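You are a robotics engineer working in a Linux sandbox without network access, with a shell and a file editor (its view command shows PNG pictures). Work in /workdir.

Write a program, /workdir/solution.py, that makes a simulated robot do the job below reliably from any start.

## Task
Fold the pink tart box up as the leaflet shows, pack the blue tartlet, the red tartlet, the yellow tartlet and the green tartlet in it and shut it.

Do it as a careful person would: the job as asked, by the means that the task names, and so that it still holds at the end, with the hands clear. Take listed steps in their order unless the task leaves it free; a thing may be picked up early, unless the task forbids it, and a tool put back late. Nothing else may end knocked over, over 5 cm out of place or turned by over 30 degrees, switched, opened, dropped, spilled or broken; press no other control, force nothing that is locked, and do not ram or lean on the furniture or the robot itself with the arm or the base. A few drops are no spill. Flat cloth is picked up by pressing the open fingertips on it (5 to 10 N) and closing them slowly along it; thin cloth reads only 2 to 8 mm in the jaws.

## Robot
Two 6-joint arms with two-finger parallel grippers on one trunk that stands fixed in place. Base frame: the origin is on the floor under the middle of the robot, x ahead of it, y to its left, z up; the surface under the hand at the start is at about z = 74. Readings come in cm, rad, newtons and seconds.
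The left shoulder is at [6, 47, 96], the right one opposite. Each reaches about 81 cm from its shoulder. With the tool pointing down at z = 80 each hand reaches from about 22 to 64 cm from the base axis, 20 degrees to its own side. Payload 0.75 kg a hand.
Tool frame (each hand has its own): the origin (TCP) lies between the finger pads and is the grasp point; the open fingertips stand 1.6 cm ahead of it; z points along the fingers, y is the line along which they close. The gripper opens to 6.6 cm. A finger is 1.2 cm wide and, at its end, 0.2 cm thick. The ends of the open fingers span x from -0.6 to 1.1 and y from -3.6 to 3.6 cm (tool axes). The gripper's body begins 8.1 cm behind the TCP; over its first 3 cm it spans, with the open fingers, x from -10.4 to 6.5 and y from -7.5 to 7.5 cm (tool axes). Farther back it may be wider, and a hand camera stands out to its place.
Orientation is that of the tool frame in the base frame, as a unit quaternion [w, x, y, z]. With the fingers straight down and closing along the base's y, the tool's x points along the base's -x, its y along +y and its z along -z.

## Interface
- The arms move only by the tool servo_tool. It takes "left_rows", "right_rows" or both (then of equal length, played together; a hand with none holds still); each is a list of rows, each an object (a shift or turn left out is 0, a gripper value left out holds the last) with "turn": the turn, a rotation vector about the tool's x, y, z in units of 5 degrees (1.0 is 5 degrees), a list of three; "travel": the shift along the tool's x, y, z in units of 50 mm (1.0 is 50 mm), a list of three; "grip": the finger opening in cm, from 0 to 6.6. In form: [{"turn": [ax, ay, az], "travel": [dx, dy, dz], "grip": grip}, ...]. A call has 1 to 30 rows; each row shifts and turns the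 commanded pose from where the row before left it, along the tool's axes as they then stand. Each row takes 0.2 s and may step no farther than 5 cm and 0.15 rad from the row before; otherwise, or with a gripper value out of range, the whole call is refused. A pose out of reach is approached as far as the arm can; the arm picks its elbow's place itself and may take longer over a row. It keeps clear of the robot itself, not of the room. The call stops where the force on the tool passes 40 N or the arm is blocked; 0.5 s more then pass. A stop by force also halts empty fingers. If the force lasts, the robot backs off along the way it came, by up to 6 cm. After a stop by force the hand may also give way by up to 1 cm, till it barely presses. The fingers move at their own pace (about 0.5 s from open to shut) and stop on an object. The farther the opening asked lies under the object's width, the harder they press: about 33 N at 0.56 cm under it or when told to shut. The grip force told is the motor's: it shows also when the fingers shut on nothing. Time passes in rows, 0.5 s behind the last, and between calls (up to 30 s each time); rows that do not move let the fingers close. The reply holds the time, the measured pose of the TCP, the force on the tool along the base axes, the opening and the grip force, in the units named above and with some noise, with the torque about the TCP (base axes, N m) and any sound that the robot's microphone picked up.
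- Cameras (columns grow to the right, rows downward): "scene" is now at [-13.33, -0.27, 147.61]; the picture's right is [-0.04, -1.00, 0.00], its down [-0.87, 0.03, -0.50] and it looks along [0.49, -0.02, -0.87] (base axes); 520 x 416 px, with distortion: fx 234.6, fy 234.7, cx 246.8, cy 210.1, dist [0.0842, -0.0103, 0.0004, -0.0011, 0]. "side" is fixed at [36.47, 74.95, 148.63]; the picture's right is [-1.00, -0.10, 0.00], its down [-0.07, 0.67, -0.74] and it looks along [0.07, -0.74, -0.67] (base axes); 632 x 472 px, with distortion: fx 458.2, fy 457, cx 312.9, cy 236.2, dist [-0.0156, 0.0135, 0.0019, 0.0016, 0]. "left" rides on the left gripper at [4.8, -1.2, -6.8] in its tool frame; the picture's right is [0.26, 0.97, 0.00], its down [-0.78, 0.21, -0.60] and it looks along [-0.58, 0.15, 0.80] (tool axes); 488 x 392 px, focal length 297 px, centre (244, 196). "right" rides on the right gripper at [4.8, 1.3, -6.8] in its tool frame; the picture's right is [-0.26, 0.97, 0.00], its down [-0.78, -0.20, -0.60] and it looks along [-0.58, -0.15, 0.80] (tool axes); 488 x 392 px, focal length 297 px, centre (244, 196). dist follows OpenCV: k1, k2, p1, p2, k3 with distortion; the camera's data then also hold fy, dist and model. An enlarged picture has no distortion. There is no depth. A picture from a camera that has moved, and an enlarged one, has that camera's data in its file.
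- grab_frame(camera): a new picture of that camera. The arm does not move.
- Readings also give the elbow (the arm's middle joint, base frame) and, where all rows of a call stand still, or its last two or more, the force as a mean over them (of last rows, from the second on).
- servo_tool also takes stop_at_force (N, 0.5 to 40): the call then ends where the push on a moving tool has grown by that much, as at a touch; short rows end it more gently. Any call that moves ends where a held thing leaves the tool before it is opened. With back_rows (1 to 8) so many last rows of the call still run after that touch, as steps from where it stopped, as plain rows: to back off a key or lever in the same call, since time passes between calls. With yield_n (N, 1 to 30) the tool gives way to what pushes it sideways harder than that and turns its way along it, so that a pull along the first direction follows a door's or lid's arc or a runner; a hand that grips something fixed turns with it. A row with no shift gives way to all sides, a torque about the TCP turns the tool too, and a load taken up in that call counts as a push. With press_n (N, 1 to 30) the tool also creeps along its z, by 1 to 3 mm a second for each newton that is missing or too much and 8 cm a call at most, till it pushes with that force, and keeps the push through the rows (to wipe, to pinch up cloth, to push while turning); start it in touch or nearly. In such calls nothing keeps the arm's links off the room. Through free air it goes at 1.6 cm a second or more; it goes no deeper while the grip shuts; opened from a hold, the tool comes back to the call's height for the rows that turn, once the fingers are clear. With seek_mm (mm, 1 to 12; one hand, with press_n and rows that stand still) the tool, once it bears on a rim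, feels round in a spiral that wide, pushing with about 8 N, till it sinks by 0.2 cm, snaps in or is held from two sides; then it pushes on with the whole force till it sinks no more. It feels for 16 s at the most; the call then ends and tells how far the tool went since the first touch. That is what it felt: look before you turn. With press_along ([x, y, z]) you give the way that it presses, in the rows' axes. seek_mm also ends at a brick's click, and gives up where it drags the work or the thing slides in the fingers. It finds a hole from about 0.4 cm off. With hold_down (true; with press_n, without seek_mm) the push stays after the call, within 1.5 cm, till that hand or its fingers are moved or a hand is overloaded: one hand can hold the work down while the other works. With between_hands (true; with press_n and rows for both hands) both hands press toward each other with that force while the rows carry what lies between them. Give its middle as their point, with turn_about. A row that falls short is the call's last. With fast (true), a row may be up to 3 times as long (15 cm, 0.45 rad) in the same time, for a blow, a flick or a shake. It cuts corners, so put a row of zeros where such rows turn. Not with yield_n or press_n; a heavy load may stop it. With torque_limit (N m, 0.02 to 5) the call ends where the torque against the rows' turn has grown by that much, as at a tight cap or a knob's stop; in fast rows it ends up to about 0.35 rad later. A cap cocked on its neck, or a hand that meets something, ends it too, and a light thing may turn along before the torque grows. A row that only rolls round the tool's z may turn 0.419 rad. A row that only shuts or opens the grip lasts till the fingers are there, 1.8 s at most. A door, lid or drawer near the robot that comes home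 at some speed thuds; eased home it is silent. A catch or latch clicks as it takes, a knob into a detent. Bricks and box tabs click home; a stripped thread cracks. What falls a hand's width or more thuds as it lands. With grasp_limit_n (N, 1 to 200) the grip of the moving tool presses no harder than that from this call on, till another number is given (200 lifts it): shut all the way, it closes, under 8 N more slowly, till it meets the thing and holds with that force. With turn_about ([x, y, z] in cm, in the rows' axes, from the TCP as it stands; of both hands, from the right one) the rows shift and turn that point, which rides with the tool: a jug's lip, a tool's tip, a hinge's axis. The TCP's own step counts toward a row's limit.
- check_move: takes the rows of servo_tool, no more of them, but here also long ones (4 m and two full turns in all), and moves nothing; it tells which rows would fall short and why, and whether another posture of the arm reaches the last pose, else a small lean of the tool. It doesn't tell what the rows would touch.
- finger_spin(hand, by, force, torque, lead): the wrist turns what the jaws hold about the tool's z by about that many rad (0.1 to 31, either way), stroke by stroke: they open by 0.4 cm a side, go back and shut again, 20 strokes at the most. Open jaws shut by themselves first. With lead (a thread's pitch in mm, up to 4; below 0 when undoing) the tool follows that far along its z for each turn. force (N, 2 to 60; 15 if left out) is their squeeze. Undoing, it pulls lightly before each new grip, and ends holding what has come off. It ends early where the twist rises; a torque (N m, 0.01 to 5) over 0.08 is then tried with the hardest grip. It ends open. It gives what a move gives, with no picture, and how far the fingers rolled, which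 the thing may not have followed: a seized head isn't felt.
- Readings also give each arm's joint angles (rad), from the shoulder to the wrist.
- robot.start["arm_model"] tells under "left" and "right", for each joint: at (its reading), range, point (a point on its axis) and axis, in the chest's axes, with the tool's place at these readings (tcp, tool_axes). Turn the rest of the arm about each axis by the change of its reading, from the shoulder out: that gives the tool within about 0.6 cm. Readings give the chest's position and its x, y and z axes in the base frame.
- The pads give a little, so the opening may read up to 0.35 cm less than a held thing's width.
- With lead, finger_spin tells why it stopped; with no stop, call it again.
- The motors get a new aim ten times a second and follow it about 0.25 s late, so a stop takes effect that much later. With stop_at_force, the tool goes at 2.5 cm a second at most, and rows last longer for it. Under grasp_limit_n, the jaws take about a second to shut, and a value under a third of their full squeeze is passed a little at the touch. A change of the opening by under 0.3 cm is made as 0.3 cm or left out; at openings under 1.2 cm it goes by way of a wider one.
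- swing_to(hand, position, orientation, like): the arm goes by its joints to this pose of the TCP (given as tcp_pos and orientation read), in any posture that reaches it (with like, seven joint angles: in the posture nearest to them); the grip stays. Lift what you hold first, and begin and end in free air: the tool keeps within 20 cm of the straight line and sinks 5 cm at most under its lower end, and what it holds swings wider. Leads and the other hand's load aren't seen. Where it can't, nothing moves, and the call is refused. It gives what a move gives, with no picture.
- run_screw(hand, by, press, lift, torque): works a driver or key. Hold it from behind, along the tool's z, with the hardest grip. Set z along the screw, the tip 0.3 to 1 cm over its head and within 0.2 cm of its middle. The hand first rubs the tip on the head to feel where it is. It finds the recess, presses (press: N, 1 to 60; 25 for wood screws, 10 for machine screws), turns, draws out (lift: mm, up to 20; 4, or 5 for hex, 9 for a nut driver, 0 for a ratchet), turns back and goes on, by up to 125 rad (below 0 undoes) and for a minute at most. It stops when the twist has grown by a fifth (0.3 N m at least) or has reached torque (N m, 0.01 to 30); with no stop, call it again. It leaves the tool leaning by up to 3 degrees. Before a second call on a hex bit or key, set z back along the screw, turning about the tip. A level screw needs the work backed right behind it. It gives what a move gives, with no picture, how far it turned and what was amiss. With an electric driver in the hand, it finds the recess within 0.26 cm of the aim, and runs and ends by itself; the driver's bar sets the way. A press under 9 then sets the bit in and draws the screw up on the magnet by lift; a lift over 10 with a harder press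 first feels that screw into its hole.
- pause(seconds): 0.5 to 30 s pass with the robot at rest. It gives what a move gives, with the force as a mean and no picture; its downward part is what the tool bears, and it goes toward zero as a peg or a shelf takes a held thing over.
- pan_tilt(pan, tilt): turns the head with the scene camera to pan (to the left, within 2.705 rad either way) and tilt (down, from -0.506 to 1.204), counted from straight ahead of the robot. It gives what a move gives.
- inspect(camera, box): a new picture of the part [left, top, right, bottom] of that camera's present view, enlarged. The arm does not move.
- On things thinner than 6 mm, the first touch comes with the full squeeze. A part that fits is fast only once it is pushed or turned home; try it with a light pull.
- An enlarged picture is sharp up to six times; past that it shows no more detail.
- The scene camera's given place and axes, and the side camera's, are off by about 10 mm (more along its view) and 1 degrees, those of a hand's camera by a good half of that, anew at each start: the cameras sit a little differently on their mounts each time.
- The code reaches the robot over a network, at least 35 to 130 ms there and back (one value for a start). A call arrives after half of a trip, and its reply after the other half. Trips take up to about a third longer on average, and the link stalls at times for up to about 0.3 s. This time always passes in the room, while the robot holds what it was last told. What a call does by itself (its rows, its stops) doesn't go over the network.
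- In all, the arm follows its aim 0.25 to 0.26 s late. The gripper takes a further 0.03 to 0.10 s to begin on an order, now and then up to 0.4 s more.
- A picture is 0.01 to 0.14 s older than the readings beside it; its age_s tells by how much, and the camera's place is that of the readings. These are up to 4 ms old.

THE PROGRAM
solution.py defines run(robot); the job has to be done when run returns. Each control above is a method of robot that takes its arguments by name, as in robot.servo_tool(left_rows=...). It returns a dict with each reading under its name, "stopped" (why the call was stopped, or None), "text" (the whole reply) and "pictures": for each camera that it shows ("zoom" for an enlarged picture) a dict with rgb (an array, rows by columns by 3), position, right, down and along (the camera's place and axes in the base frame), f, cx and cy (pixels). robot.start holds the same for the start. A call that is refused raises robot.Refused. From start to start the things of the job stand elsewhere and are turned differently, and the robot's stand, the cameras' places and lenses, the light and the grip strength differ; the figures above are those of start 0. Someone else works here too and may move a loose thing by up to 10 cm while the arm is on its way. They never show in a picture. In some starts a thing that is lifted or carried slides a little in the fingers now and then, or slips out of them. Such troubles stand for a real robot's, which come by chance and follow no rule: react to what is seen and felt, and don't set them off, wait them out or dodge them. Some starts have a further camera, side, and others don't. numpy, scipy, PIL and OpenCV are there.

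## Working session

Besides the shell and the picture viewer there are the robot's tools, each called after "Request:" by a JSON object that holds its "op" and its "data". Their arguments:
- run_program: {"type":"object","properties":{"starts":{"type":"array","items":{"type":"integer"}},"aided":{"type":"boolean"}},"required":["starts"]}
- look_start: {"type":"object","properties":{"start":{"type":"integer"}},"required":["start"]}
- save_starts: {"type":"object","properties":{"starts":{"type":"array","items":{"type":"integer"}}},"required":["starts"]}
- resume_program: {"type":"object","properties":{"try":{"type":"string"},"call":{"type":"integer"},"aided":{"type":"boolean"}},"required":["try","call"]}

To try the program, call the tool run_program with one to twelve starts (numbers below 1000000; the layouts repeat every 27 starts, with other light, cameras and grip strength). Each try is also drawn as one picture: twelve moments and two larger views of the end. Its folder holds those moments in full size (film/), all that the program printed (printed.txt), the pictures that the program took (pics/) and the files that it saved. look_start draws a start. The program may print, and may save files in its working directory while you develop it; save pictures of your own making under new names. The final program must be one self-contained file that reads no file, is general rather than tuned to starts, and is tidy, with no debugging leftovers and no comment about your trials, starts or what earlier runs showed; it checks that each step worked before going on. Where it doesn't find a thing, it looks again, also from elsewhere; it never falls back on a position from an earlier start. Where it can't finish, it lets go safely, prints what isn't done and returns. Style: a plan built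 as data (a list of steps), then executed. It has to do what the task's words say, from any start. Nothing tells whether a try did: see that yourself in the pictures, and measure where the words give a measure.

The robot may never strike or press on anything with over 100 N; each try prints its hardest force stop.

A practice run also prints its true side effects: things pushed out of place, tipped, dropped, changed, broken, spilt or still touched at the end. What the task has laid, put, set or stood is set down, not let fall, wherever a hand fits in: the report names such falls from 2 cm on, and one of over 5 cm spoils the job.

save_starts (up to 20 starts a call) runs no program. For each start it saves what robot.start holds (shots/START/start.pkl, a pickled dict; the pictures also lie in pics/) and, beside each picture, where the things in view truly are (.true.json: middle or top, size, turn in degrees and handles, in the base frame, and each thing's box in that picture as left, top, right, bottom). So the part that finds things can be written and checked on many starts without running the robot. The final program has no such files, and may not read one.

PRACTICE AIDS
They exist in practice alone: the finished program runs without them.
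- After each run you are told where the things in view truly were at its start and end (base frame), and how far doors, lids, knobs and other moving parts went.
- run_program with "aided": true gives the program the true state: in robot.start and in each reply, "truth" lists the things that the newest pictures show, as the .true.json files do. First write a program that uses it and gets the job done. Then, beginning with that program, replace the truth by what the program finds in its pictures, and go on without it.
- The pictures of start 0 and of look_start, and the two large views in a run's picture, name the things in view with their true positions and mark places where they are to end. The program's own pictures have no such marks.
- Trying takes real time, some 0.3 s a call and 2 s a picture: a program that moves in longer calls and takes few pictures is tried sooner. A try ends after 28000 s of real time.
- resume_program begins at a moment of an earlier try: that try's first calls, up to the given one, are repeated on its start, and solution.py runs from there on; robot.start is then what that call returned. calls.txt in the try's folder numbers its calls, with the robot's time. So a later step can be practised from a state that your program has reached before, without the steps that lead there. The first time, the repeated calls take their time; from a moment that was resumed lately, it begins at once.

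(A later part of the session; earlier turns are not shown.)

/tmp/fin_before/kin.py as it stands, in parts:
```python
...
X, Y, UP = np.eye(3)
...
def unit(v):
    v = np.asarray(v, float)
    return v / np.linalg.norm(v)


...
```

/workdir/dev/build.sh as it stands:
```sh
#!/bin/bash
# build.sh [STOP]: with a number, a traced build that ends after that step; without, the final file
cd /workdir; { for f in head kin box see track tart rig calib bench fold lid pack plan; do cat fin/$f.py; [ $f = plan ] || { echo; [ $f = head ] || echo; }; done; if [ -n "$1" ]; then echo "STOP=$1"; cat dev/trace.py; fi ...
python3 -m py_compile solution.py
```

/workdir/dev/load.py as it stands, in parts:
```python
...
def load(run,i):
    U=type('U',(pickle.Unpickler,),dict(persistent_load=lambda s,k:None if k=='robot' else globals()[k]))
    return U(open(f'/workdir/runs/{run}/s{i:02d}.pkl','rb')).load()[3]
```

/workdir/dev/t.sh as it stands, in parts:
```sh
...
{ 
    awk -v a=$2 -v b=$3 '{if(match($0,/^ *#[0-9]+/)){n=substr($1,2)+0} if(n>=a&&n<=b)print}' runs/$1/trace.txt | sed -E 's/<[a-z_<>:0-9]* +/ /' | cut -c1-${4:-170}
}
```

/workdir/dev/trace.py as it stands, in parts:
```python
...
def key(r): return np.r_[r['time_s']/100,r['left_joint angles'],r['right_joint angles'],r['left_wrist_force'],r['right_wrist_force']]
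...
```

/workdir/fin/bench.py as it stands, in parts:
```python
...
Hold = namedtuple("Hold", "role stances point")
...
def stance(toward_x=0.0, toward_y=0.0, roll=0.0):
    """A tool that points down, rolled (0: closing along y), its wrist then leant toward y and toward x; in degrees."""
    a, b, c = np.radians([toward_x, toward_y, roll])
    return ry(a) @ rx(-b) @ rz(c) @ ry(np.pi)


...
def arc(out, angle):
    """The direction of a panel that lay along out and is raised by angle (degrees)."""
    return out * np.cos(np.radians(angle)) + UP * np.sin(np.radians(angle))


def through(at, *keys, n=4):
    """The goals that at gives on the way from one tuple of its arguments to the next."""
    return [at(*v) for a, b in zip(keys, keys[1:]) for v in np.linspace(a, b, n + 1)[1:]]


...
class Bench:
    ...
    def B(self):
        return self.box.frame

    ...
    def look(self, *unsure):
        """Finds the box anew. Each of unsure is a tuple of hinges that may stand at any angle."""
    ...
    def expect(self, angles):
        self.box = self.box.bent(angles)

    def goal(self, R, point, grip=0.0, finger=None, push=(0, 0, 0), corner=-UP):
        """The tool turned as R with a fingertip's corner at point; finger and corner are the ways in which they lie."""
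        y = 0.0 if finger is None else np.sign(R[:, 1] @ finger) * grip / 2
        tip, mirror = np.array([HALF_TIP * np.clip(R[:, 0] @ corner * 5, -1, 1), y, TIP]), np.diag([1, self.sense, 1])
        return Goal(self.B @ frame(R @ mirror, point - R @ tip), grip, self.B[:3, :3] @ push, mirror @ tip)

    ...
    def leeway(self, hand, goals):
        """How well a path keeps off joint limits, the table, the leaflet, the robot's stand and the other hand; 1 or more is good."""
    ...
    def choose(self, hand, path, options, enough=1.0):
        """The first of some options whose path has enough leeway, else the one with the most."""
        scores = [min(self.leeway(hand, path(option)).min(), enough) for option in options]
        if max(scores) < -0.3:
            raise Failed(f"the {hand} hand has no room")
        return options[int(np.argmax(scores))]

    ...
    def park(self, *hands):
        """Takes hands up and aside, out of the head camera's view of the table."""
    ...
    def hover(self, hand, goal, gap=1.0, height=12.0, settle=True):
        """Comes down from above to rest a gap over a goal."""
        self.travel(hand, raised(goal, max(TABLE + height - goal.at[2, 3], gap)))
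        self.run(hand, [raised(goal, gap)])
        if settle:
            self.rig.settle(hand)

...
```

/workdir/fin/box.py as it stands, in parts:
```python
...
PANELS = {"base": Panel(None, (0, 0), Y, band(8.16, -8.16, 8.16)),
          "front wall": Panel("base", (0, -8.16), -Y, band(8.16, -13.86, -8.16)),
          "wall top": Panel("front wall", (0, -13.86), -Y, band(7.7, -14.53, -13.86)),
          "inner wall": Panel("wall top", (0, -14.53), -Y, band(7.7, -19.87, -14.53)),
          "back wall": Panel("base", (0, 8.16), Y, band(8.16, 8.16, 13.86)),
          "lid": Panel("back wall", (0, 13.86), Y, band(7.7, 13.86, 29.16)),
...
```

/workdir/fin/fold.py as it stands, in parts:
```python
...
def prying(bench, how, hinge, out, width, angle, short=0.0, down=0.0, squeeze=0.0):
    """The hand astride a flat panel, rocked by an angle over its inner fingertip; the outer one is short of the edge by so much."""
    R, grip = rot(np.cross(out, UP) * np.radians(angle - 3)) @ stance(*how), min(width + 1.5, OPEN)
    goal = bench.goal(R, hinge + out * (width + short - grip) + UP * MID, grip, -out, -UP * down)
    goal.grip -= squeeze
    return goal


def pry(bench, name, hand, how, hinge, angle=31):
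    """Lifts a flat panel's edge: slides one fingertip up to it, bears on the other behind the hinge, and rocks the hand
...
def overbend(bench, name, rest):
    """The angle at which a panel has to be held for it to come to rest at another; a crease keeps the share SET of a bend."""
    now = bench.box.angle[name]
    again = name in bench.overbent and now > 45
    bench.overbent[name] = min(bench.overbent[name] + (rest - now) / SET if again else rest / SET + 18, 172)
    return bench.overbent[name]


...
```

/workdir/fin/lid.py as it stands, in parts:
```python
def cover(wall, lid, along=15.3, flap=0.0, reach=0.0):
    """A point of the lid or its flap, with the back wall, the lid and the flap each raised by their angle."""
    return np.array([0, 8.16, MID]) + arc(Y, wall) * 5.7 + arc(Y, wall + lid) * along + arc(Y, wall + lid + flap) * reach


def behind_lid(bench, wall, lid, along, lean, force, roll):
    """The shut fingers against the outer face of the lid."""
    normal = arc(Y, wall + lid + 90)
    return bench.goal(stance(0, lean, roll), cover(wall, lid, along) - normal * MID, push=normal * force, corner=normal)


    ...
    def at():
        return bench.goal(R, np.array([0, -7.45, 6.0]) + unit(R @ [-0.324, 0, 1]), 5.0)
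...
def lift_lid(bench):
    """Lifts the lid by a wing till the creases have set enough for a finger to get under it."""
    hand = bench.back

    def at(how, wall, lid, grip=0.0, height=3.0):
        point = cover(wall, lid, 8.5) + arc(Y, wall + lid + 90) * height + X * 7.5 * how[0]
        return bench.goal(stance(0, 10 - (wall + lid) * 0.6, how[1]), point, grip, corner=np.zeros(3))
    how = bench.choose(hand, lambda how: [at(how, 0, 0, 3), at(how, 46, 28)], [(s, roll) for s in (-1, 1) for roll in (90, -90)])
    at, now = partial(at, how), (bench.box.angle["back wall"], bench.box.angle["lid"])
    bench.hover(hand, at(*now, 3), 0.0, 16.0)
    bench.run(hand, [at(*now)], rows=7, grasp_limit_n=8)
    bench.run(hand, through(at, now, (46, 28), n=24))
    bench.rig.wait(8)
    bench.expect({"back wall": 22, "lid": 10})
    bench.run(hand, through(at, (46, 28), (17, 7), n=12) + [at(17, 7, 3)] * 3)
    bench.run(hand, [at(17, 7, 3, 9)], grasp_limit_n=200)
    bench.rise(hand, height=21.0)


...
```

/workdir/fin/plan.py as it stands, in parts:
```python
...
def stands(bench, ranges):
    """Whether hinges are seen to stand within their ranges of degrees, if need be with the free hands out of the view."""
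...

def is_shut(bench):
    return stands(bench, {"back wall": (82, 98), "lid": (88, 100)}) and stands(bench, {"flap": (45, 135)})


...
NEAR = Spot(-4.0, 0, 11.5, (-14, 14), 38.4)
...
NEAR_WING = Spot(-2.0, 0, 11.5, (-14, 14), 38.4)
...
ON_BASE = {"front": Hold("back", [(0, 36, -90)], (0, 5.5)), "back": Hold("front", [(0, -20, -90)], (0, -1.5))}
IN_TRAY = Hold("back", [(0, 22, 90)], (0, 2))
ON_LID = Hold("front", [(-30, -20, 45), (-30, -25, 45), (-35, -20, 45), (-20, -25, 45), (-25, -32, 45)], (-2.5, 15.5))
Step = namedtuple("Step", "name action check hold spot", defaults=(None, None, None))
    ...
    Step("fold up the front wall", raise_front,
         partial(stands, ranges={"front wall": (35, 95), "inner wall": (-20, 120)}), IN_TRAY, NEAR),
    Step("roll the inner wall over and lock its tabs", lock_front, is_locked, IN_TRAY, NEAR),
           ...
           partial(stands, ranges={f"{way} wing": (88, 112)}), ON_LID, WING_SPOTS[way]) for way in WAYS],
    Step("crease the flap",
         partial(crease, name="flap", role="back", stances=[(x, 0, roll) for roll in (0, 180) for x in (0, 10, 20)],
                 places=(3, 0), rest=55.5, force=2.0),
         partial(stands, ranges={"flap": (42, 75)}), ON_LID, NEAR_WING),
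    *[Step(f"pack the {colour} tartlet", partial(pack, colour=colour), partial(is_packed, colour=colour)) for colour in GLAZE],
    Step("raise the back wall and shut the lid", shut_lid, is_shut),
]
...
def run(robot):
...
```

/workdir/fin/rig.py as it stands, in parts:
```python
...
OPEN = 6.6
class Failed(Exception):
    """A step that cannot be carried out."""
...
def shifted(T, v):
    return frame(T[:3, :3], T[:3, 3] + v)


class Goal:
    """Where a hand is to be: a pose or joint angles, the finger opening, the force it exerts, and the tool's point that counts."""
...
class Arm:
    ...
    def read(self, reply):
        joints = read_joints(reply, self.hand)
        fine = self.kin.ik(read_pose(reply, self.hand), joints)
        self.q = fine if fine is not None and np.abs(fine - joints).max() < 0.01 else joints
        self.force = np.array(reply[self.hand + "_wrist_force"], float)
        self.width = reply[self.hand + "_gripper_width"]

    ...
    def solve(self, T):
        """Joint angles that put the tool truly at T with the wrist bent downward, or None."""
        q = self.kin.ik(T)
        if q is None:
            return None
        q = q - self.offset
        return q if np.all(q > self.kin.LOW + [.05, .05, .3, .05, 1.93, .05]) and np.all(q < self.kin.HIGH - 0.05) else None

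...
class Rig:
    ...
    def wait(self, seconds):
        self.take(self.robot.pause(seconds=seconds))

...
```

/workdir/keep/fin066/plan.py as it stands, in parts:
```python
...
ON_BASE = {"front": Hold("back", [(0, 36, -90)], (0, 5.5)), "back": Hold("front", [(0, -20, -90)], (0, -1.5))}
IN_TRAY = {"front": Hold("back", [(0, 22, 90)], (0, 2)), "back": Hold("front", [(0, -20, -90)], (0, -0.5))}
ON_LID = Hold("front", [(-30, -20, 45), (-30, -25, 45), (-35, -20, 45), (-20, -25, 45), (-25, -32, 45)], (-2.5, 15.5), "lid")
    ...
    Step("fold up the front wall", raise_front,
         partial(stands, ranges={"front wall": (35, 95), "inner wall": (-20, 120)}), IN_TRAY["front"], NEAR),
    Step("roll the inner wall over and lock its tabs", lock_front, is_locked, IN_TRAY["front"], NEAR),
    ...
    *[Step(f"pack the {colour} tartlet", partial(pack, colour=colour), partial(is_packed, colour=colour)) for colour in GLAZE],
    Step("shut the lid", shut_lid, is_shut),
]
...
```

```bash
cd /workdir && python3 - <<'EOF'
def sub(path, old, new):
    s = open(path).read()
    assert s.count(old) >= 1, (path, old)
    open(path, "w").write(s.replace(old, new))

sub("fin/lid.py", '''def behind_lid(bench, wall, lid, along, lean, force, roll):''', '''def draw_upright(bench, hand):
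    """Moves the hand that holds the flap till the back wall is seen upright; tells whether it is."""
    bench.expect({"back wall": 90, "lid": 30, "flap": -32})
    bench.look(("back wall", "lid"))
    for _ in range(2):
        wall, lid = bench.box.angle["back wall"], bench.box.angle["lid"]
        miss = bench.B[:3, :3] @ (cover(92, 29) - cover(wall, lid))
        if wall < 86 and np.linalg.norm(miss) < 2.5:
            bench.run(hand, [Goal(shifted(bench.arm[hand].goal(), miss))], 0.3)
            bench.look(("back wall", "lid"))
    return bench.box.angle["back wall"] > 80


def raise_back(bench, rest):
    """Takes the flap by its faces and stands the back wall and the lid up by it. Nothing holds them there,
    so it lays them open again for the packing, with the flap overbent till its crease has set."""
    hand, panel, now = bench.back, PANELS["flap"], bench.box.angle
    keys, bent = [(0, 0, 30), (20, 12, 25), (55, 24, 15), (92, 29, 10)], (0, 0, 90 - min(overbend(bench, "flap", rest), 115))

    def scoop(how, short, lean, grip):
        return bench.goal(stance(how[0], lean, how[2]), panel.root + Y * (panel.width - short) + UP * 0.35, grip, Y)

    def carry(how, wall, lid, lean, grip=0.0, reach=2.4):
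        return bench.goal(stance(how[0], lean, how[2]), cover(wall, lid, flap=90 - lean - wall - lid, reach=reach), grip)

    def path(how):
        rocking = [prying(bench, how, panel.root, Y, panel.width, a) for a in (0, 16, 31)]
        return rocking + [scoop(how, -0.6, 30, 4)] + [carry(how, *key) for key in keys + [bent]]
    how = bench.choose(hand, path, [(x, 0, roll) for x in (0, -10, 10, -20) for roll in (0, 180)])
    scoop, carry, begin = partial(scoop, how), partial(carry, how), (0, 3, 30)
    if now["back wall"] + now["lid"] + now["flap"] < 45:
        pry(bench, "flap", hand, how, panel.root)
        bench.run(hand, through(scoop, (-0.6, 0, 6.3), (-0.6, 30, 4)))
        bench.run(hand, [scoop(1.0, 30, 4), carry(*begin, 1.6)], 0.4)
    else:
        begin = now["back wall"], now["lid"], np.clip(90 - now["back wall"] - now["lid"] - now["flap"], 10, 30)
        bench.hover(hand, carry(*begin, OPEN, 8), 0.0, 28.0, settle=False)
        bench.run(hand, [carry(*begin, OPEN)])
    bench.run(hand, [carry(*begin)], rows=5)
    if bench.arm[hand].width < 0.1:
        raise Failed("the flap is not between the fingers")
    bench.run(hand, through(carry, begin, *[key for key in keys if key[0] > begin[0]], n=10))
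    upright = draw_upright(bench, hand)
    bench.run(hand, through(carry, *keys[::-1], *[bent] * upright, n=10))
    bench.rig.wait(16)
    bench.expect({"back wall": 1, "lid": 4, "flap": rest if upright else 30})
    bench.run(hand, through(carry, bent, keys[0]) * upright + [carry(*keys[0], 3.0), carry(*keys[0], 5.0, 8)], rows=3)
    bench.park(hand)
    if not upright:
        raise Failed("the back wall did not come upright")


def behind_lid(bench, wall, lid, along, lean, force, roll):''')
sub("fin/lid.py", "at(how, 46, 28)", "at(how, 56, 30)")
sub("fin/lid.py", "(46, 28)", "(56, 30)")
sub("fin/lid.py", 'bench.expect({"back wall": 22, "lid": 10})', 'bench.expect({"back wall": 12, "lid": 11})')
sub("fin/plan.py", '''IN_TRAY = Hold("back", [(0, 22, 90)], (0, 2))''', '''IN_TRAY = {"front": Hold("back", [(0, 22, 90)], (0, 2)), "back": Hold("front", [(0, -20, -90)], (0, -0.5))}''')
sub("fin/plan.py", "IN_TRAY, NEAR)", 'IN_TRAY["front"], NEAR)')
sub("fin/plan.py", '''    Step("crease the flap",
         partial(crease, name="flap", role="back", stances=[(x, 0, roll) for roll in (0, 180) for x in (0, 10, 20)],
                 places=(3, 0), rest=55.5, force=2.0),
         partial(stands, ranges={"flap": (42, 75)}), ON_LID, NEAR_WING),
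''', '''    Step("fold up the back wall and crease the flap", partial(raise_back, rest=55.5), lies_open, IN_TRAY["back"], NEAR_WING),
''')
sub("fin/plan.py", '''def is_shut(bench):''', '''def lies_open(bench):
    return stands(bench, {"back wall": (-5, 8), "lid": (-5, 12)}) and stands(bench, {"flap": (42, 75)})


def is_shut(bench):''')
sub("fin/plan.py", 'Step("raise the back wall and shut the lid"', 'Step("shut the lid"')
EOF
sed -n 1,200p fin/track.py | sed -n 50,106p; dev/build.sh 99; ls /tmp/sim* 2>/dev/null | head; tail -22 dev/sim.py | cut -c1-220
```

```text
def edge_errors(picture, box, match):
    owner, local, seen, normal, _ = match
    T = np.array(list(box.frames().values()))[owner]
    world = np.einsum("nij,nj->ni", T[:, :3, :3], local) + T[:, :3, 3]
    return ((project(picture, inv(picture["frame"]), world)[0] - seen) * normal).sum(1)


def fit_box(picture, box, doubts, loose=1.0, radii=(12, 6, 3)):
    """Fits the place and the hinges in doubts. Gives the box, and for each panel how much of its edges agrees and how much not."""
    spread = np.r_[loose, loose, loose / 12, list(doubts.values())]

    def changed(x):
        x = x * spread
        return box.moved(box.place + x[:3]).bent({name: box.angle[name] + a for name, a in zip(doubts, x[3:])})
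    x = np.zeros(len(spread))
    for radius in radii:
        match = match_edges(picture, changed(x), radius)
        found = [v[match[4]] for v in match]
        for _ in range(3):
            errors = edge_errors(picture, changed(x), found)
            J = np.array([edge_errors(picture, changed(x + 1e-4 * e), found) - errors for e in np.eye(len(x))]) / 1e-4
            weight = 1 / ((radius / 3) ** 2 + 2 * errors ** 2)
            x -= np.linalg.solve(J * weight @ J.T + np.eye(len(x)), J * weight @ errors + x)
    good = match[4] * np.interp(np.abs(edge_errors(picture, changed(x), match)), [1, 3], [1, 0])
    share = 1 / np.clip(1 - cdist(match[2], match[2]) / 5, 0, 1).sum(1)
    return changed(x), np.array([np.bincount(match[0], share * which, len(PANELS)) for which in (good, 1 - good)])


def merit(votes):
    return votes[0].sum() - 0.7 * votes[1].sum()


def scan_hinges(picture, box, names):
    """The box with the angles of some hinges that fit best, wherever they stand. A side's ears may be bent back."""
    grid = range(-40, 131, 10) if len(names) == 1 else range(0, 121, 15)
    ears = tuple(name for name in HINGES if name.endswith("ear") and PANELS[name].parent in names)
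    starts = [box] + [box.bent({**dict(zip(names, angles)), **dict.fromkeys(ears, back)})
                      for angles in product(grid, repeat=len(names)) for back in ((-5, -22, -40) if ears else [0])]
    fits = [fit_box(picture, start, dict.fromkeys(names + ears, 6), 0.02, (8, 3))
            for start in starts if start is box or start.lowest() > min(box.lowest(), TABLE) - 0.7]
    return max(fits, key=lambda fit: merit(fit[1]) - sum(abs(fit[0].angle[name] - box.angle[name]) for name in names) / 40)[0]


def search_box(picture, box, yaws):
    """The box laid where its silhouette covers the pink best, seen from above."""
    corner, step, eye = np.array([0.0, -90.0]), 0.5, picture["frame"][:3, 3]
    evidence = np.nan_to_num(top_view(picture, np.nan_to_num(np.sign(card_map(picture) - 0.55)), corner, (100, 180), TABLE, step))
    options = []
    for yaw in yaws:
        turned, shape = box.moved([*box.place[:2], yaw]), np.zeros((161, 161), "f4")
        for name, T in turned.frames().items():
            rays = apply(T, PANELS[name].corners) - eye
            flat = (eye + rays * (TABLE - eye[2]) / rays[:, 2:])[:, :2] - box.place[:2]
            cv2.fillConvexPoly(shape, np.round(flat[:, ::-1] / step + 80).astype("i4"), 1.0)
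        score = cv2.filter2D(evidence, -1, 2 * shape - cv2.dilate(shape, np.ones((9, 9))), borderType=cv2.BORDER_CONSTANT)
        options.append((score.max(), *(corner + np.array(np.unravel_index(score.argmax(), score.shape)) * step), yaw))
    return box.moved(max(options)[1:])
/tmp/sim11_0:
log.txt
s00.npy
s00.pkl
s01.npy
s01.pkl
s02.npy
s02.pkl
s03.npy
s03.pkl
        s.n+=1; s.pics+=1; p,C=s.view(camera); H,W=p['rgb'].shape[:2]; s.go(.1)
        if ENV('SYN',0): p['rgb']=s.render(C,p['f'],p['cx'],p['cy'],W,H)[0]
        return {'pictures':{camera:p},'truth':s.truth(),'text':''}
    def inspect(s,camera,box):
        s.n+=1; s.pics+=1; p,C=s.view(camera); H,W=p['rgb'].shape[:2]; k=min(W/(box[2]-box[0]),H/(box[3]-box[1])); s.go(.1)
        p.update(f=p['f']*k,cx=(p['cx']-box[0])*k,cy=(p['cy']-box[1])*k)
        if ENV('SYN',0): p['rgb']=s.render(C,p['f'],p['cx'],p['cy'],W,H)[0]
        return {'pictures':{'zoom':p},'truth':s.truth(),'text':''}
    def dump(s): return [x.copy() for x in(s.d.qpos,s.d.qvel,s.m.qpos_spring,s.m.jnt_stiffness,s.m.dof_damping)],s.cmd,s.aim,s.g,s.locked,s.limit,s.d.time
    def load(s,x):
        (s.d.qpos[:],s.d.qvel[:],s.m.qpos_spring[:],k,c),s.cmd,s.aim,s.g,s.locked,s.limit,s.d.time=x
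        for n in s.tarts:
            if ENV('NOTART',0): s.d.joint(n).qpos[0]=s.tarts[n][0]/100+.6
        if s.locked: s.m.jnt_stiffness[k>5]=k[k>5]; s.m.dof_damping[:]=np.maximum(c,s.m.dof_damping)
    def sheet(s,cols=4):
        if s.frames:
            F=s.frames[-12:]; cols=min(cols,len(F)); F+=[F[0]*0]*(-len(F)%cols); cv2.imwrite('/workdir/pics/t.png',np.vstack([np.hstack(F[i:i+cols]) for i in range(0,len(F),cols)])[...,::-1])
if __name__=='__main__':
    import time; n=int(sys.argv[1]); seed=int(sys.argv[2]) if sys.argv[2:] else 0
    w=f'/tmp/sim{n}_{seed}'; os.makedirs(w,exist_ok=True); os.chdir(w); open('log.txt','w'); open('trace.txt','w'); t=time.time(); r=Sim(n,seed); os.environ['LOCAL']='1'
    try: runpy.run_path('/workdir/solution.py')['run'](r)
    finally: r.sheet(); print(open('log.txt').read(),end=''); print('== sim',n,'time',round(r.d.time),'calls',r.n,'pics',r.pics,'real',round(time.time()-t))
```

```bash
cd /workdir && python3 - <<'EOF'
s=open("fin/plan.py").read()
s=s.replace('''    return stands(bench, {"back wall": (-5, 8), "lid": (-5, 12)}) and stands(bench, {"flap": (42, 75)})''','''    return all([stands(bench, {"back wall": (-5, 8), "lid": (-5, 12)}), stands(bench, {"flap": (42, 75)})])''')
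open("fin/plan.py","w").write(s)
EOF
dev/build.sh 99; K=0.011 LOAD=.1 NOEW=1 BOX="(39.8,-4,0.026)" timeout 560 python3 dev/sim.py 25 | tail -22 | cut -c1-200; awk '/^14 #/{f=1} f{print} /^15 #/{exit}' /tmp/sim25_0/trace.txt | sed -E 's/<[a-z_<>:0-9]* +/ /' | cut -c1-260 | tail -22
```

```text
15 #301 t669 nd crease the flap  bw=0(0) flap=56(56) 40.0,-2.7,3 
   plan blue [41. 41.] 1.14 left 20 40 0 [43.09 -4.56] 1s
16 #335 t708 k the blue tartlet  39.9,-2.7,3 
   plan red [51. 37.] 1.03 left 10 0 40 [36.89 -4.84] 1s
17 #356 t739 ck the red tartlet  39.9,-2.8,2 
   plan yellow [ 31.8 -40.3] 1.18 right 10 60 70 [36.62  1.36] 0s
18 #375 t768 the yellow tartlet  39.9,-2.8,3 
   plan green [ 42.1 -41.3] 1.10 right 10 0 -10 [42.8   1.64] 0s
19 #394 t798  the green tartlet  39.9,-2.8,3 
   FAILED the left hand has no room @ choose:933<w_choose:2045<lift_lid:
   no room [array([-9., -9., -9., -9., -9., -9., -9., -9.]), array([-9., -9., -9., -9., -9., -9., -9., -9.]), array([-9., -9., -9., -9., -9., -9., -9., -9.])]
   again ns=91 nfe=88 nbe=89 fs=93 ffe=90 fbe=91 frw=90 wt=90 iw=90 lid=3 flap=56 nw=96 fw=94
   FAILED the left hand has no room @ choose:933<w_choose:2045<lift_lid:
   no room [array([-9., -9., -9., -9., -9., -9., -9., -9.]), array([-9., -9., -9., -9., -9., -9., -9., -9.]), array([-9., -9., -9., -9., -9., -9., -9., -9.])]
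   again ns=91 nfe=88 nbe=89 fs=93 ffe=90 fbe=91 frw=90 wt=90 iw=90 lid=3 flap=56 nw=96 fw=94
   FAILED the left hand has no room @ choose:933<w_choose:2045<lift_lid:
   no room [array([-9., -9., -9., -9., -9., -9., -9., -9.]), array([-9., -9., -9., -9., -9., -9., -9., -9.]), array([-9., -9., -9., -9., -9., -9., -9., -9.])]
   again ns=91 nfe=88 nbe=89 fs=93 ffe=90 fbe=91 frw=90 wt=90 iw=90 lid=3 flap=56 nw=96 fw=94
   FAILED the left hand has no room @ choose:933<w_choose:2045<lift_lid:
   no room [array([-9., -9., -9., -9., -9., -9., -9., -9.]), array([-9., -9., -9., -9., -9., -9., -9., -9.]), array([-9., -9., -9., -9., -9., -9., -9., -9.])]
20 #413 t869 shut the lid x4 lid=3(3) flap=56(56) fw=94(94) nw=96(96) 39.6,-3.0,1 the left hand has no room
== sim 25 time 874 calls 471 pics 0 real 154
#310 plant:1001 R -0.0,-0.1,0.5 e-0.0,-0.1,0.0 g-0.00 P14 F15 |  | Rfp-box:10 Rfm-box:4
   choose (-10, 0, 0) [ 1.2  0.7  8.4 12.5  2.1  2.  21.6 10.8]
#312 travel:969 L 0.4,31.3,10.5 e0.0,-0.0,0.0 g6.29 P0 F0 |  | Rfp-box:10 Rfm-box:4
#313 hover:996 L 0.4,31.3,1.2 e0.0,-0.0,0.0 g6.29 P0 F0 |  | Rfp-box:10 Rfm-box:4
#314 pry:1144 L 0.4,31.3,0.2 e0.0,0.7,0.1 g6.26 P6 F10 |  | Rfp-box:11 Rfm-box:5 Lfp-table:7 Lfm-lid:10
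#315 pry:1146 L 0.4,31.2,0.2 e0.0,0.7,0.0 g6.27 P10 F15 |  | Lfm-lid:12 Rfp-box:11 Rfm-box:5 Lfp-table:5
#316 pry:1149 L 0.4,31.0,0.4 e0.1,0.5,0.0 g5.82 P10 F13 | flap=5 | Lfm-lid:13 Rfp-box:11 Rfm-box:5 Lfp-lf:5
#317 pry:1149 L 0.5,31.0,0.8 e0.1,0.5,0.0 g5.75 P10 F12 | flap=13 | Lfp-lf:7 Lfm-lid:13 Rfp-box:11 Rfm-box:5
#318 pry:1149 L 0.5,31.3,1.6 e0.1,1.1,-0.2 g4.54 P10 F9 | flap=31 | Lfp-lf:11 Lfm-lid:11 Rfp-box:11 Rfm-box:5 Lfm-lf:8
#319 pry:1150 | flap=30 | Lfp-lf:11 Lfm-lf:8 Rfp-box:11 Rfm-box:5
#320 pry:1152 L 0.3,30.8,1.9 e-0.1,-0.1,0.1 g6.28 P1 F2 | flap=11 | Lfp-lf:11 Lfm-lf:7 Rfp-box:11 Rfm-box:5 Lfm-lid:9
#321 pry:1153 L 0.4,31.2,0.4 e0.0,-0.1,0.1 g6.29 P0 F0 |  | Lfm-lid:3 Rfp-box:11 Rfm-box:4
#322 raise_back:1395 L 0.2,32.7,1.6 e-0.0,-0.1,0.0 g4.00 P0 F0 |  | Rfp-box:11 Rfm-box:4
#323 raise_back:1396 L 0.9,31.1,3.1 e0.6,0.8,0.0 g1.62 P0 F3 | lid=5 flap=35 | Rfp-box:11 Rfm-box:5 Lfp-lf:3
#324 raise_back:1401 L 0.9,30.4,3.4 e0.5,0.1,0.3 g0.35 P0 F4 | flap=51 | Lfp-lf:17 Rfp-box:11 Rfm-box:5 Lfm-lf:18
#325 raise_back:1404 L 0.8,1.0,21.5 e0.5,0.5,0.2 g0.28 P0 F2 | bw=88 lid=32 flap=-34 | Lfp-lf:16 Lfm-lf:18 Rfp-box:12 Rfm-box:9
#328 raise_back:1406 L 0.8,28.9,2.7 e0.4,0.3,0.2 g0.28 P0 F2 | bw=0 lid=1 flap=96 | Lfp-lf:16 Lfm-lf:18 Rfp-box:15 Rfm-box:9
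#329 raise_back:1407 | flap=97 box=40.0,-2.7,3 | Lfp-lf:14 Lfm-lf:14 Rfp-box:10 Rfm-box:5
#330 raise_back:1409 L 0.4,33.1,7.2 e-0.0,-0.1,0.1 g5.00 P0 F0 | lid=3 flap=56 | Lfp-lf:15 Lfm-lf:16 Rfp-box:10 Rfm-box:5
#331 rise:954 L 0.4,33.1,12.7 e0.0,-0.1,0.1 g5.00 P0 F0 |  | Rfp-box:10 Rfm-box:5
#332 travel:969 L -5.9,44.6,22.5 e-0.0,-0.1,0.1 g5.00 P0 F0 |  | Rfp-box:10 Rfm-box:5
15 #301 t669 nd crease the flap  bw=0(0) flap=56(56) 40.0,-2.7,3 
```

```bash
cd /workdir && cat dev/load.py | cut -c1-200; python3 - <<'EOF'
import sys; sys.path.insert(0,'/workdir/dev')
exec(open('/workdir/dev/load.py').read())
import inspect
print([k for k in globals() if k in('load','snap','bench_of')])
EOF
```

```text
"""exec(open('dev/load.py').read()); b=load('058_start7',19): the fin/ code with a snapshot's bench."""
import pickle
exec(''.join(open(f'/workdir/fin/{f}.py').read()+'\n' for f in 'head kin box see track tart rig calib bench fold lid pack plan'.split()))
np.set_printoptions(precision=2,suppress=True,linewidth=200)
def load(run,i):
    U=type('U',(pickle.Unpickler,),dict(persistent_load=lambda s,k:None if k=='robot' else globals()[k]))
    return U(open(f'/workdir/runs/{run}/s{i:02d}.pkl','rb')).load()[3]
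['load']
```

```bash
cd /workdir && python3 - <<'EOF'
exec(open('/workdir/dev/load.py').read())
import glob,os
for run,i in [('066_start351',21),('066_start356',21),('066_start371',21),('066_start375',21),('061_start317',20),('061_start298',20)]:
    b=load(run,i); hand=b.back
    R=stance(0,-56,90); g=b.goal(R,np.array([0,-7.45,6.0])+unit(R@[-0.324,0,1]),5.0)
    b.arm[b.front].aim=b.arm[b.front].solve(g.at); b.arm[b.front].grip=5
    print(run,b.box.place)
    for top,k in (((46,28),.6),((56,30),.6),((56,30),.5),((56,30),.45),((60,30),.45)):
        def at(how, wall, lid, grip=0.0, height=3.0):
            point = cover(wall, lid, 8.5) + arc(Y, wall + lid + 90) * height + X * 7.5 * how[0]
            return b.goal(stance(0, 10 - (wall + lid) * k, how[1]), point, grip, corner=np.zeros(3))
        print('  ',top,k,[(how,round(b.leeway(hand,[at(how,0,0,3),at(how,*top)]).min(),1)) for how in [(s, roll) for s in (-1, 1) for roll in (90, -90)]], b.leeway(hand,[at((-1,90*b.sense),*top)]).round(1))
EOF
```

```text
066_start351 [39.6  -3.27  6.3 ]
   (46, 28) 0.6 [((-1, 90), np.float64(0.8)), ((-1, -90), np.float64(0.8)), ((1, 90), np.float64(-9.0)), ((1, -90), np.float64(-9.0))] [ 7.5  0.8 13.5  2.5  5.8  5.  13.4 32.1]
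   (56, 30) 0.6 [((-1, 90), np.float64(-9.0)), ((-1, -90), np.float64(-9.0)), ((1, 90), np.float64(-9.0)), ((1, -90), np.float64(-9.0))] [-9. -9. -9. -9. -9. -9. -9. -9.]
   (56, 30) 0.5 [((-1, 90), np.float64(0.1)), ((-1, -90), np.float64(0.1)), ((1, 90), np.float64(-9.0)), ((1, -90), np.float64(-9.0))] [ 8.   0.1 13.5  2.7  5.   5.2 14.3 31.7]
   (56, 30) 0.45 [((-1, 90), np.float64(0.6)), ((-1, -90), np.float64(0.6)), ((1, 90), np.float64(-9.0)), ((1, -90), np.float64(-9.0))] [ 7.4  0.6 13.7  2.5  5.8  5.5 15.1 32.1]
   (60, 30) 0.45 [((-1, 90), np.float64(-0.0)), ((-1, -90), np.float64(-0.0)), ((1, 90), np.float64(-9.0)), ((1, -90), np.float64(-9.0))] [ 8.  -0.  13.6  2.7  5.   5.4 14.8 31.7]
066_start356 [39.7   2.91  3.11]
   (46, 28) 0.6 [((-1, 90), np.float64(0.9)), ((-1, -90), np.float64(0.9)), ((1, 90), np.float64(-9.0)), ((1, -90), np.float64(-9.0))] [ 7.6  0.9 13.5 16.8  3.2  4.8 13.4 34.6]
   (56, 30) 0.6 [((-1, 90), np.float64(-9.0)), ((-1, -90), np.float64(-9.0)), ((1, 90), np.float64(-9.0)), ((1, -90), np.float64(-9.0))] [-9. -9. -9. -9. -9. -9. -9. -9.]
   (56, 30) 0.5 [((-1, 90), np.float64(0.2)), ((-1, -90), np.float64(0.2)), ((1, 90), np.float64(-9.0)), ((1, -90), np.float64(-9.0))] [ 8.2  0.2 13.5 16.6  2.   5.1 14.3 34.9]
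   (56, 30) 0.45 [((-1, 90), np.float64(0.6)), ((-1, -90), np.float64(0.6)), ((1, 90), np.float64(-9.0)), ((1, -90), np.float64(-9.0))] [ 7.6  0.6 13.7 16.8  2.   5.5 15.1 35.1]
   (60, 30) 0.45 [((-1, 90), np.float64(0.1)), ((-1, -90), np.float64(0.1)), ((1, 90), np.float64(-9.0)), ((1, -90), np.float64(-9.0))] [ 8.1  0.1 13.6 16.6  1.7  5.4 14.8 35.1]
066_start371 [38.49 -3.02  6.32]
   (46, 28) 0.6 [((-1, 90), np.float64(1.0)), ((-1, -90), np.float64(1.0)), ((1, 90), np.float64(-9.0)), ((1, -90), np.float64(-9.0))] [ 7.5  1.  13.8  1.8  5.8  5.  13.4 21.1]
   (56, 30) 0.6 [((-1, 90), np.float64(-9.0)), ((-1, -90), np.float64(-9.0)), ((1, 90), np.float64(-9.0)), ((1, -90), np.float64(-9.0))] [-9. -9. -9. -9. -9. -9. -9. -9.]
   (56, 30) 0.5 [((-1, 90), np.float64(0.4)), ((-1, -90), np.float64(0.4)), ((1, 90), np.float64(-9.0)), ((1, -90), np.float64(-9.0))] [ 7.9  0.4 13.8  2.   5.   5.2 14.3 20.8]
   (56, 30) 0.45 [((-1, 90), np.float64(0.7)), ((-1, -90), np.float64(0.7)), ((1, 90), np.float64(-9.0)), ((1, -90), np.float64(-9.0))] [ 7.4  0.7 14.   1.8  5.8  5.5 15.1 21.1]
   (60, 30) 0.45 [((-1, 90), np.float64(0.3)), ((-1, -90), np.float64(0.3)), ((1, 90), np.float64(-9.0)), ((1, -90), np.float64(-9.0))] [ 7.9  0.3 13.9  1.9  5.   5.4 14.8 20.8]
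066_start375 [39.   -3.21  6.3 ]
   (46, 28) 0.6 [((-1, 90), np.float64(0.9)), ((-1, -90), np.float64(0.9)), ((1, 90), np.float64(-9.0)), ((1, -90), np.float64(-9.0))] [ 7.5  0.9 13.7  2.2  5.8  5.  13.4 33.9]
   (56, 30) 0.6 [((-1, 90), np.float64(-9.0)), ((-1, -90), np.float64(-9.0)), ((1, 90), np.float64(-9.0)), ((1, -90), np.float64(-9.0))] [-9. -9. -9. -9. -9. -9. -9. -9.]
   (56, 30) 0.5 [((-1, 90), np.float64(0.3)), ((-1, -90), np.float64(0.3)), ((1, 90), np.float64(-9.0)), ((1, -90), np.float64(-9.0))] [ 8.   0.3 13.8  2.4  5.   5.2 14.3 34.2]
   (56, 30) 0.45 [((-1, 90), np.float64(0.7)), ((-1, -90), np.float64(0.7)), ((1, 90), np.float64(-9.0)), ((1, -90), np.float64(-9.0))] [ 7.5  0.7 14.   2.2  5.8  5.5 15.1 34.4]
   (60, 30) 0.45 [((-1, 90), np.float64(0.2)), ((-1, -90), np.float64(0.2)), ((1, 90), np.float64(-9.0)), ((1, -90), np.float64(-9.0))] [ 8.   0.2 13.9  2.3  5.   5.4 14.8 34.3]
061_start317 [37.58 -3.12  6.3 ]
   (46, 28) 0.6 [((-1, 90), np.float64(1.1)), ((-1, -90), np.float64(1.1)), ((1, 90), np.float64(-9.0)), ((1, -90), np.float64(-9.0))] [ 7.4  1.1 13.7  1.8  5.8  5.  13.4 21.9]
   (56, 30) 0.6 [((-1, 90), np.float64(-9.0)), ((-1, -90), np.float64(-9.0)), ((1, 90), np.float64(-9.0)), ((1, -90), np.float64(-9.0))] [-9. -9. -9. -9. -9. -9. -9. -9.]
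   (56, 30) 0.5 [((-1, 90), np.float64(0.6)), ((-1, -90), np.float64(0.6)), ((1, 90), np.float64(-9.0)), ((1, -90), np.float64(-9.0))] [ 7.8  0.6 13.8  1.9  5.   5.2 14.3 21.6]
   (56, 30) 0.45 [((-1, 90), np.float64(0.9)), ((-1, -90), np.float64(0.9)), ((1, 90), np.float64(-9.0)), ((1, -90), np.float64(-9.0))] [ 7.3  0.9 14.   1.8  5.8  5.5 15.1 21.9]
   (60, 30) 0.45 [((-1, 90), np.float64(0.5)), ((-1, -90), np.float64(0.5)), ((1, 90), np.float64(-9.0)), ((1, -90), np.float64(-9.0))] [ 7.7  0.5 13.9  1.8  5.   5.4 14.8 21.6]
061_start298 [39.07 -3.41  6.3 ]
   (46, 28) 0.6 [((-1, 90), np.float64(0.9)), ((-1, -90), np.float64(0.9)), ((1, 90), np.float64(-9.0)), ((1, -90), np.float64(-9.0))] [ 7.5  0.9 13.4  2.5  5.8  5.  13.4 31.8]
   (56, 30) 0.6 [((-1, 90), np.float64(-9.0)), ((-1, -90), np.float64(-9.0)), ((1, 90), np.float64(-9.0)), ((1, -90), np.float64(-9.0))] [-9. -9. -9. -9. -9. -9. -9. -9.]
   (56, 30) 0.5 [((-1, 90), np.float64(0.2)), ((-1, -90), np.float64(0.2)), ((1, 90), np.float64(-9.0)), ((1, -90), np.float64(-9.0))] [ 8.1  0.2 13.4  2.6  5.   5.2 14.3 31.7]
   (56, 30) 0.45 [((-1, 90), np.float64(0.6)), ((-1, -90), np.float64(0.6)), ((1, 90), np.float64(-9.0)), ((1, -90), np.float64(-9.0))] [ 7.5  0.6 13.6  2.4  5.8  5.5 15.1 31.9]
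   (60, 30) 0.45 [((-1, 90), np.float64(0.1)), ((-1, -90), np.float64(0.1)), ((1, 90), np.float64(-9.0)), ((1, -90), np.float64(-9.0))] [ 8.1  0.1 13.5  2.6  5.   5.4 14.8 31.7]
```

```bash
cd /workdir && python3 - <<'EOF'
s=open("fin/lid.py").read()
s=s.replace("at(how, 56, 30)], [(s, roll) for s in (-1, 1) for roll in (90, -90)])","at(how, 54, 29)], list(product((-1, 1), (90, -90))), 0.4)").replace("(56, 30)","(54, 29)").replace("10 - (wall + lid) * 0.6","10 - (wall + lid) * 0.45")
open("fin/lid.py","w").write(s)
EOF
dev/build.sh 99; K=0.011 LOAD=.1 NOEW=1 BOX="(39.8,-4,0.026)" FROM=20 timeout 560 python3 dev/sim.py 25 | tail -6 | cut -c1-200; grep -E "lift_lid|choose" /tmp/sim25_0/trace.txt | sed -E 's/<[a-z_<>:0-9]* +/ /' | cut -c1-260 | tail -8
```

```text
   again ns=91 nfe=88 nbe=89 fs=93 ffe=90 fbe=91 frw=90 wt=90 iw=90 bw=51 lid=39 flap=63 nw=96 fw=94
20 #414 t1004 shut the lid x2 lid=90(90) flap=88(88) fw=94(94) nw=96(96) 41.2,-5.6,-4 
== sim 25 time 1004 calls 76 pics 0 real 42
#424 lift_lid:1454 L -7.5,22.2,3.5 e-0.0,-0.0,-0.0 g0.28 P0 F0 | nw=94 | Rfp-wt:7 Rfm-wt:6 Lfm-llw:8 Lfp-llw:8
#425 lift_lid:1455 L -7.7,9.7,13.7 e-0.2,0.2,0.1 g0.28 P0 F2 | bw=54 lid=27 nw=90 box=39.9,-2.8,2 | Lfp-llw:9 Lfm-llw:10 Rfp-wt:7 Rfm-wt:6
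#426 lift_lid:1456 | lid=26 | Lfp-llw:9 Lfm-llw:9 Rfp-wt:8 Rfm-wt:6
#427 lift_lid:1458 L -7.5,20.1,8.1 e-0.0,-0.1,0.1 g3.00 P0 F0 | bw=19 lid=7 nw=96 | Lfp-llw:9 Lfm-llw:10 Rfp-wt:8 Rfm-wt:5
#428 lift_lid:1459 L -7.5,17.7,13.6 e0.0,-0.0,0.1 g3.00 P0 F0 |  | Rfp-wt:7 Rfm-wt:5
#429 rise:954 L -7.5,17.7,19.6 e0.0,-0.0,0.1 g3.00 P0 F0 |  | Rfp-wt:7 Rfm-wt:5
   choose None [ 1.9  2.9  7.3  1.6  8.6  0.7 23.5 12.4]
   choose None [ 1.9  2.8  8.2 15.2  8.6  3.1 24.8 10.6]
```

```bash
cd /workdir && awk '/rise:954 L -7.5,17.7,19.6/{f=1} f{print; n++} n>24{exit}' /tmp/sim25_0/trace.txt | sed -E 's/<[a-z_<>:0-9]* +/ /; s/e[-0-9.]+,[-0-9.]+,[-0-9.]+ //g; s/(blu|red|yel|gre)=[-0-9.,]+ ?//g' | cut -c1-230
```

```text
(no output)
```

```bash
cd /workdir && awk '/^#429/{f=1} f{print; n++} n>22{exit}' /tmp/sim25_0/trace.txt | sed -E 's/<[a-z_<>:0-9]* +/ /; s/ e[-0-9.]+,[-0-9.]+,[-0-9.]+//g; s/(blu|red|yel|gre)=[-0-9.,]+ ?//g' | cut -c1-210
```

```text
#429 rise:954 L -7.5,17.7,19.6 g3.00 P0 F0 |  | Rfp-wt:7 Rfm-wt:5
   choose None [ 1.9  2.9  7.3  1.6  8.6  0.7 23.5 12.4]
#432 travel:969 L -0.0,34.4,20.2 g0.00 P0 F0 |  | Rfp-wt:8 Rfm-wt:5
#433 hover:996 L 0.0,34.4,2.5 g-0.00 P0 F0 |  | Rfp-wt:8 Rfm-wt:5
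#434 stand_lid:1476 L 0.0,26.5,2.5 g0.00 P0 F0 |  | Rfp-wt:8 Rfm-wt:5
#436 stand_lid:1478 L -0.0,4.9,17.3 g-0.00 P1 F1 | bw=80 lid=32 | Rfp-wt:8 Rfm-wt:5 Lfp-lid:1
#437 stand_lid:1479 | bw=81 lid=31 | Lfp-lid:1 Rfp-wt:8 Rfm-wt:5 box-yellow:1
#438 stand_lid:1480 L -0.4,4.8,11.4 g0.01 P2 F2 | bw=87 lid=38 | Lfm-lid:2 Rfp-wt:8 Rfm-wt:5 box-green:1
#439 stand_lid:1481 L -0.4,7.5,8.1 g6.61 P2 F2 | bw=86 lid=37 | Lfm-lid:2 Rfp-wt:8 Rfm-wt:5
#440 stand_lid:1482 L -0.4,5.9,7.3 g6.20 P2 F5 | fs=92 bw=92 lid=50 | Lfm-lid:7 Rfp-wt:8 Rfm-wt:5 rlw-rs:11 bw-ls:1 bw-rs:1 Lfp-bw:3
#441 stand_lid:1483 |  | Lfp-bw:2 Lfm-lid:2 Rfp-wt:8 Rfm-wt:5 bw-ls:1 bw-rs:1
#443 lay_lid:1499 L -0.4,5.9,7.2 g6.18 P2 F5 |  | Lfp-bw:2 Lfm-lid:2 Rfp-wt:8 Rfm-wt:4 bw-ls:1 bw-rs:1
#444 lay_lid:1501 R 0.0,-8.4,13.8 g5.00 P0 F0 | wt=90 flap=61 box=39.9,-2.9,2 | Lfp-bw:3 Lfm-lid:2 Rfp-wt:6 Rfm-wt:3 bw-ls:1 bw-rs:1
#445 lay_lid:1502 L -0.3,5.8,6.9 g6.06 P4 F4 R 0.1,-6.3,10.1 g5.00 P2 F4 | lid=54 flap=109 | Lfp-bw:4 Lfm-lid:4 Rfp-lf:3 bw-ls:1 bw-rs:1 Rfm-lf:1
#446 lay_lid:1503 L -0.3,5.5,6.3 g5.87 P5 F5 R 0.1,-6.9,6.3 g5.00 P2 F4 | lid=69 flap=110 | Lfp-bw:4 Lfm-lid:3 Rfp-lf:4 Rfm-lf:3 bw-rs:1
#447 lay_lid:1504 L -0.2,5.5,6.5 g5.75 P5 F11 R 0.0,-12.3,7.9 g5.00 P0 F0 | ffe=88 frw=89 lid=70 flap=98 | Lfm-lid:11 Rfp-lf:3 Rfm-lf:3 bw-ls:2 bw-rs:2 Rfp-wt:7 Rfm-wt:2 iw-rfe:1 iw-lf:4 lf-wt:3
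#448 lay_lid:1507 L -0.1,5.6,7.1 g5.80 P9 F23 | box=40.0,-3.0,2 | Lfm-lid:23 bw-ls:3 bw-rs:3 iw-rfe:1 lf-wt:2 iw-lf:7
#449 lay_lid:1508 | | Lfm-lid:28 bw-ls:3 bw-rs:3 iw-rfe:1 lf-wt:3 iw-lf:9
#450 lay_lid:1509 L 0.1,5.5,7.0 g6.24 P0 F9 | box=40.1,-3.2,2 | Lfm-lid:24 box-red:1 box-yellow:1 box-green:1 bw-ls:3 bw-rs:3 rlw-rs:1 iw-rfe:1 lf-wt:4 iw-lf:8
#451 rise:954 L 0.2,6.0,22.6 g6.25 P0 F0 R 0.0,-12.3,23.4 g5.00 P0 F0 | fs=93 ffe=90 frw=90 bw=51 lid=39 flap=63 box=40.1,-3.4,2 | Lfm-lid:2 box-red:1 iw-rfe:1 lf-wt:2 iw-lf:1
#452 travel:969 R -9.3,-38.5,22.5 g5.00 P0 F0 |  | blue-box:1
#453 travel:969 L -5.7,44.7,22.5 g6.25 P0 F0 |  | 
#454 lay_lid:1511 |  | 
```

```bash
cd /workdir && cp -r fin keep/fin068
```

```text
(no output)
```

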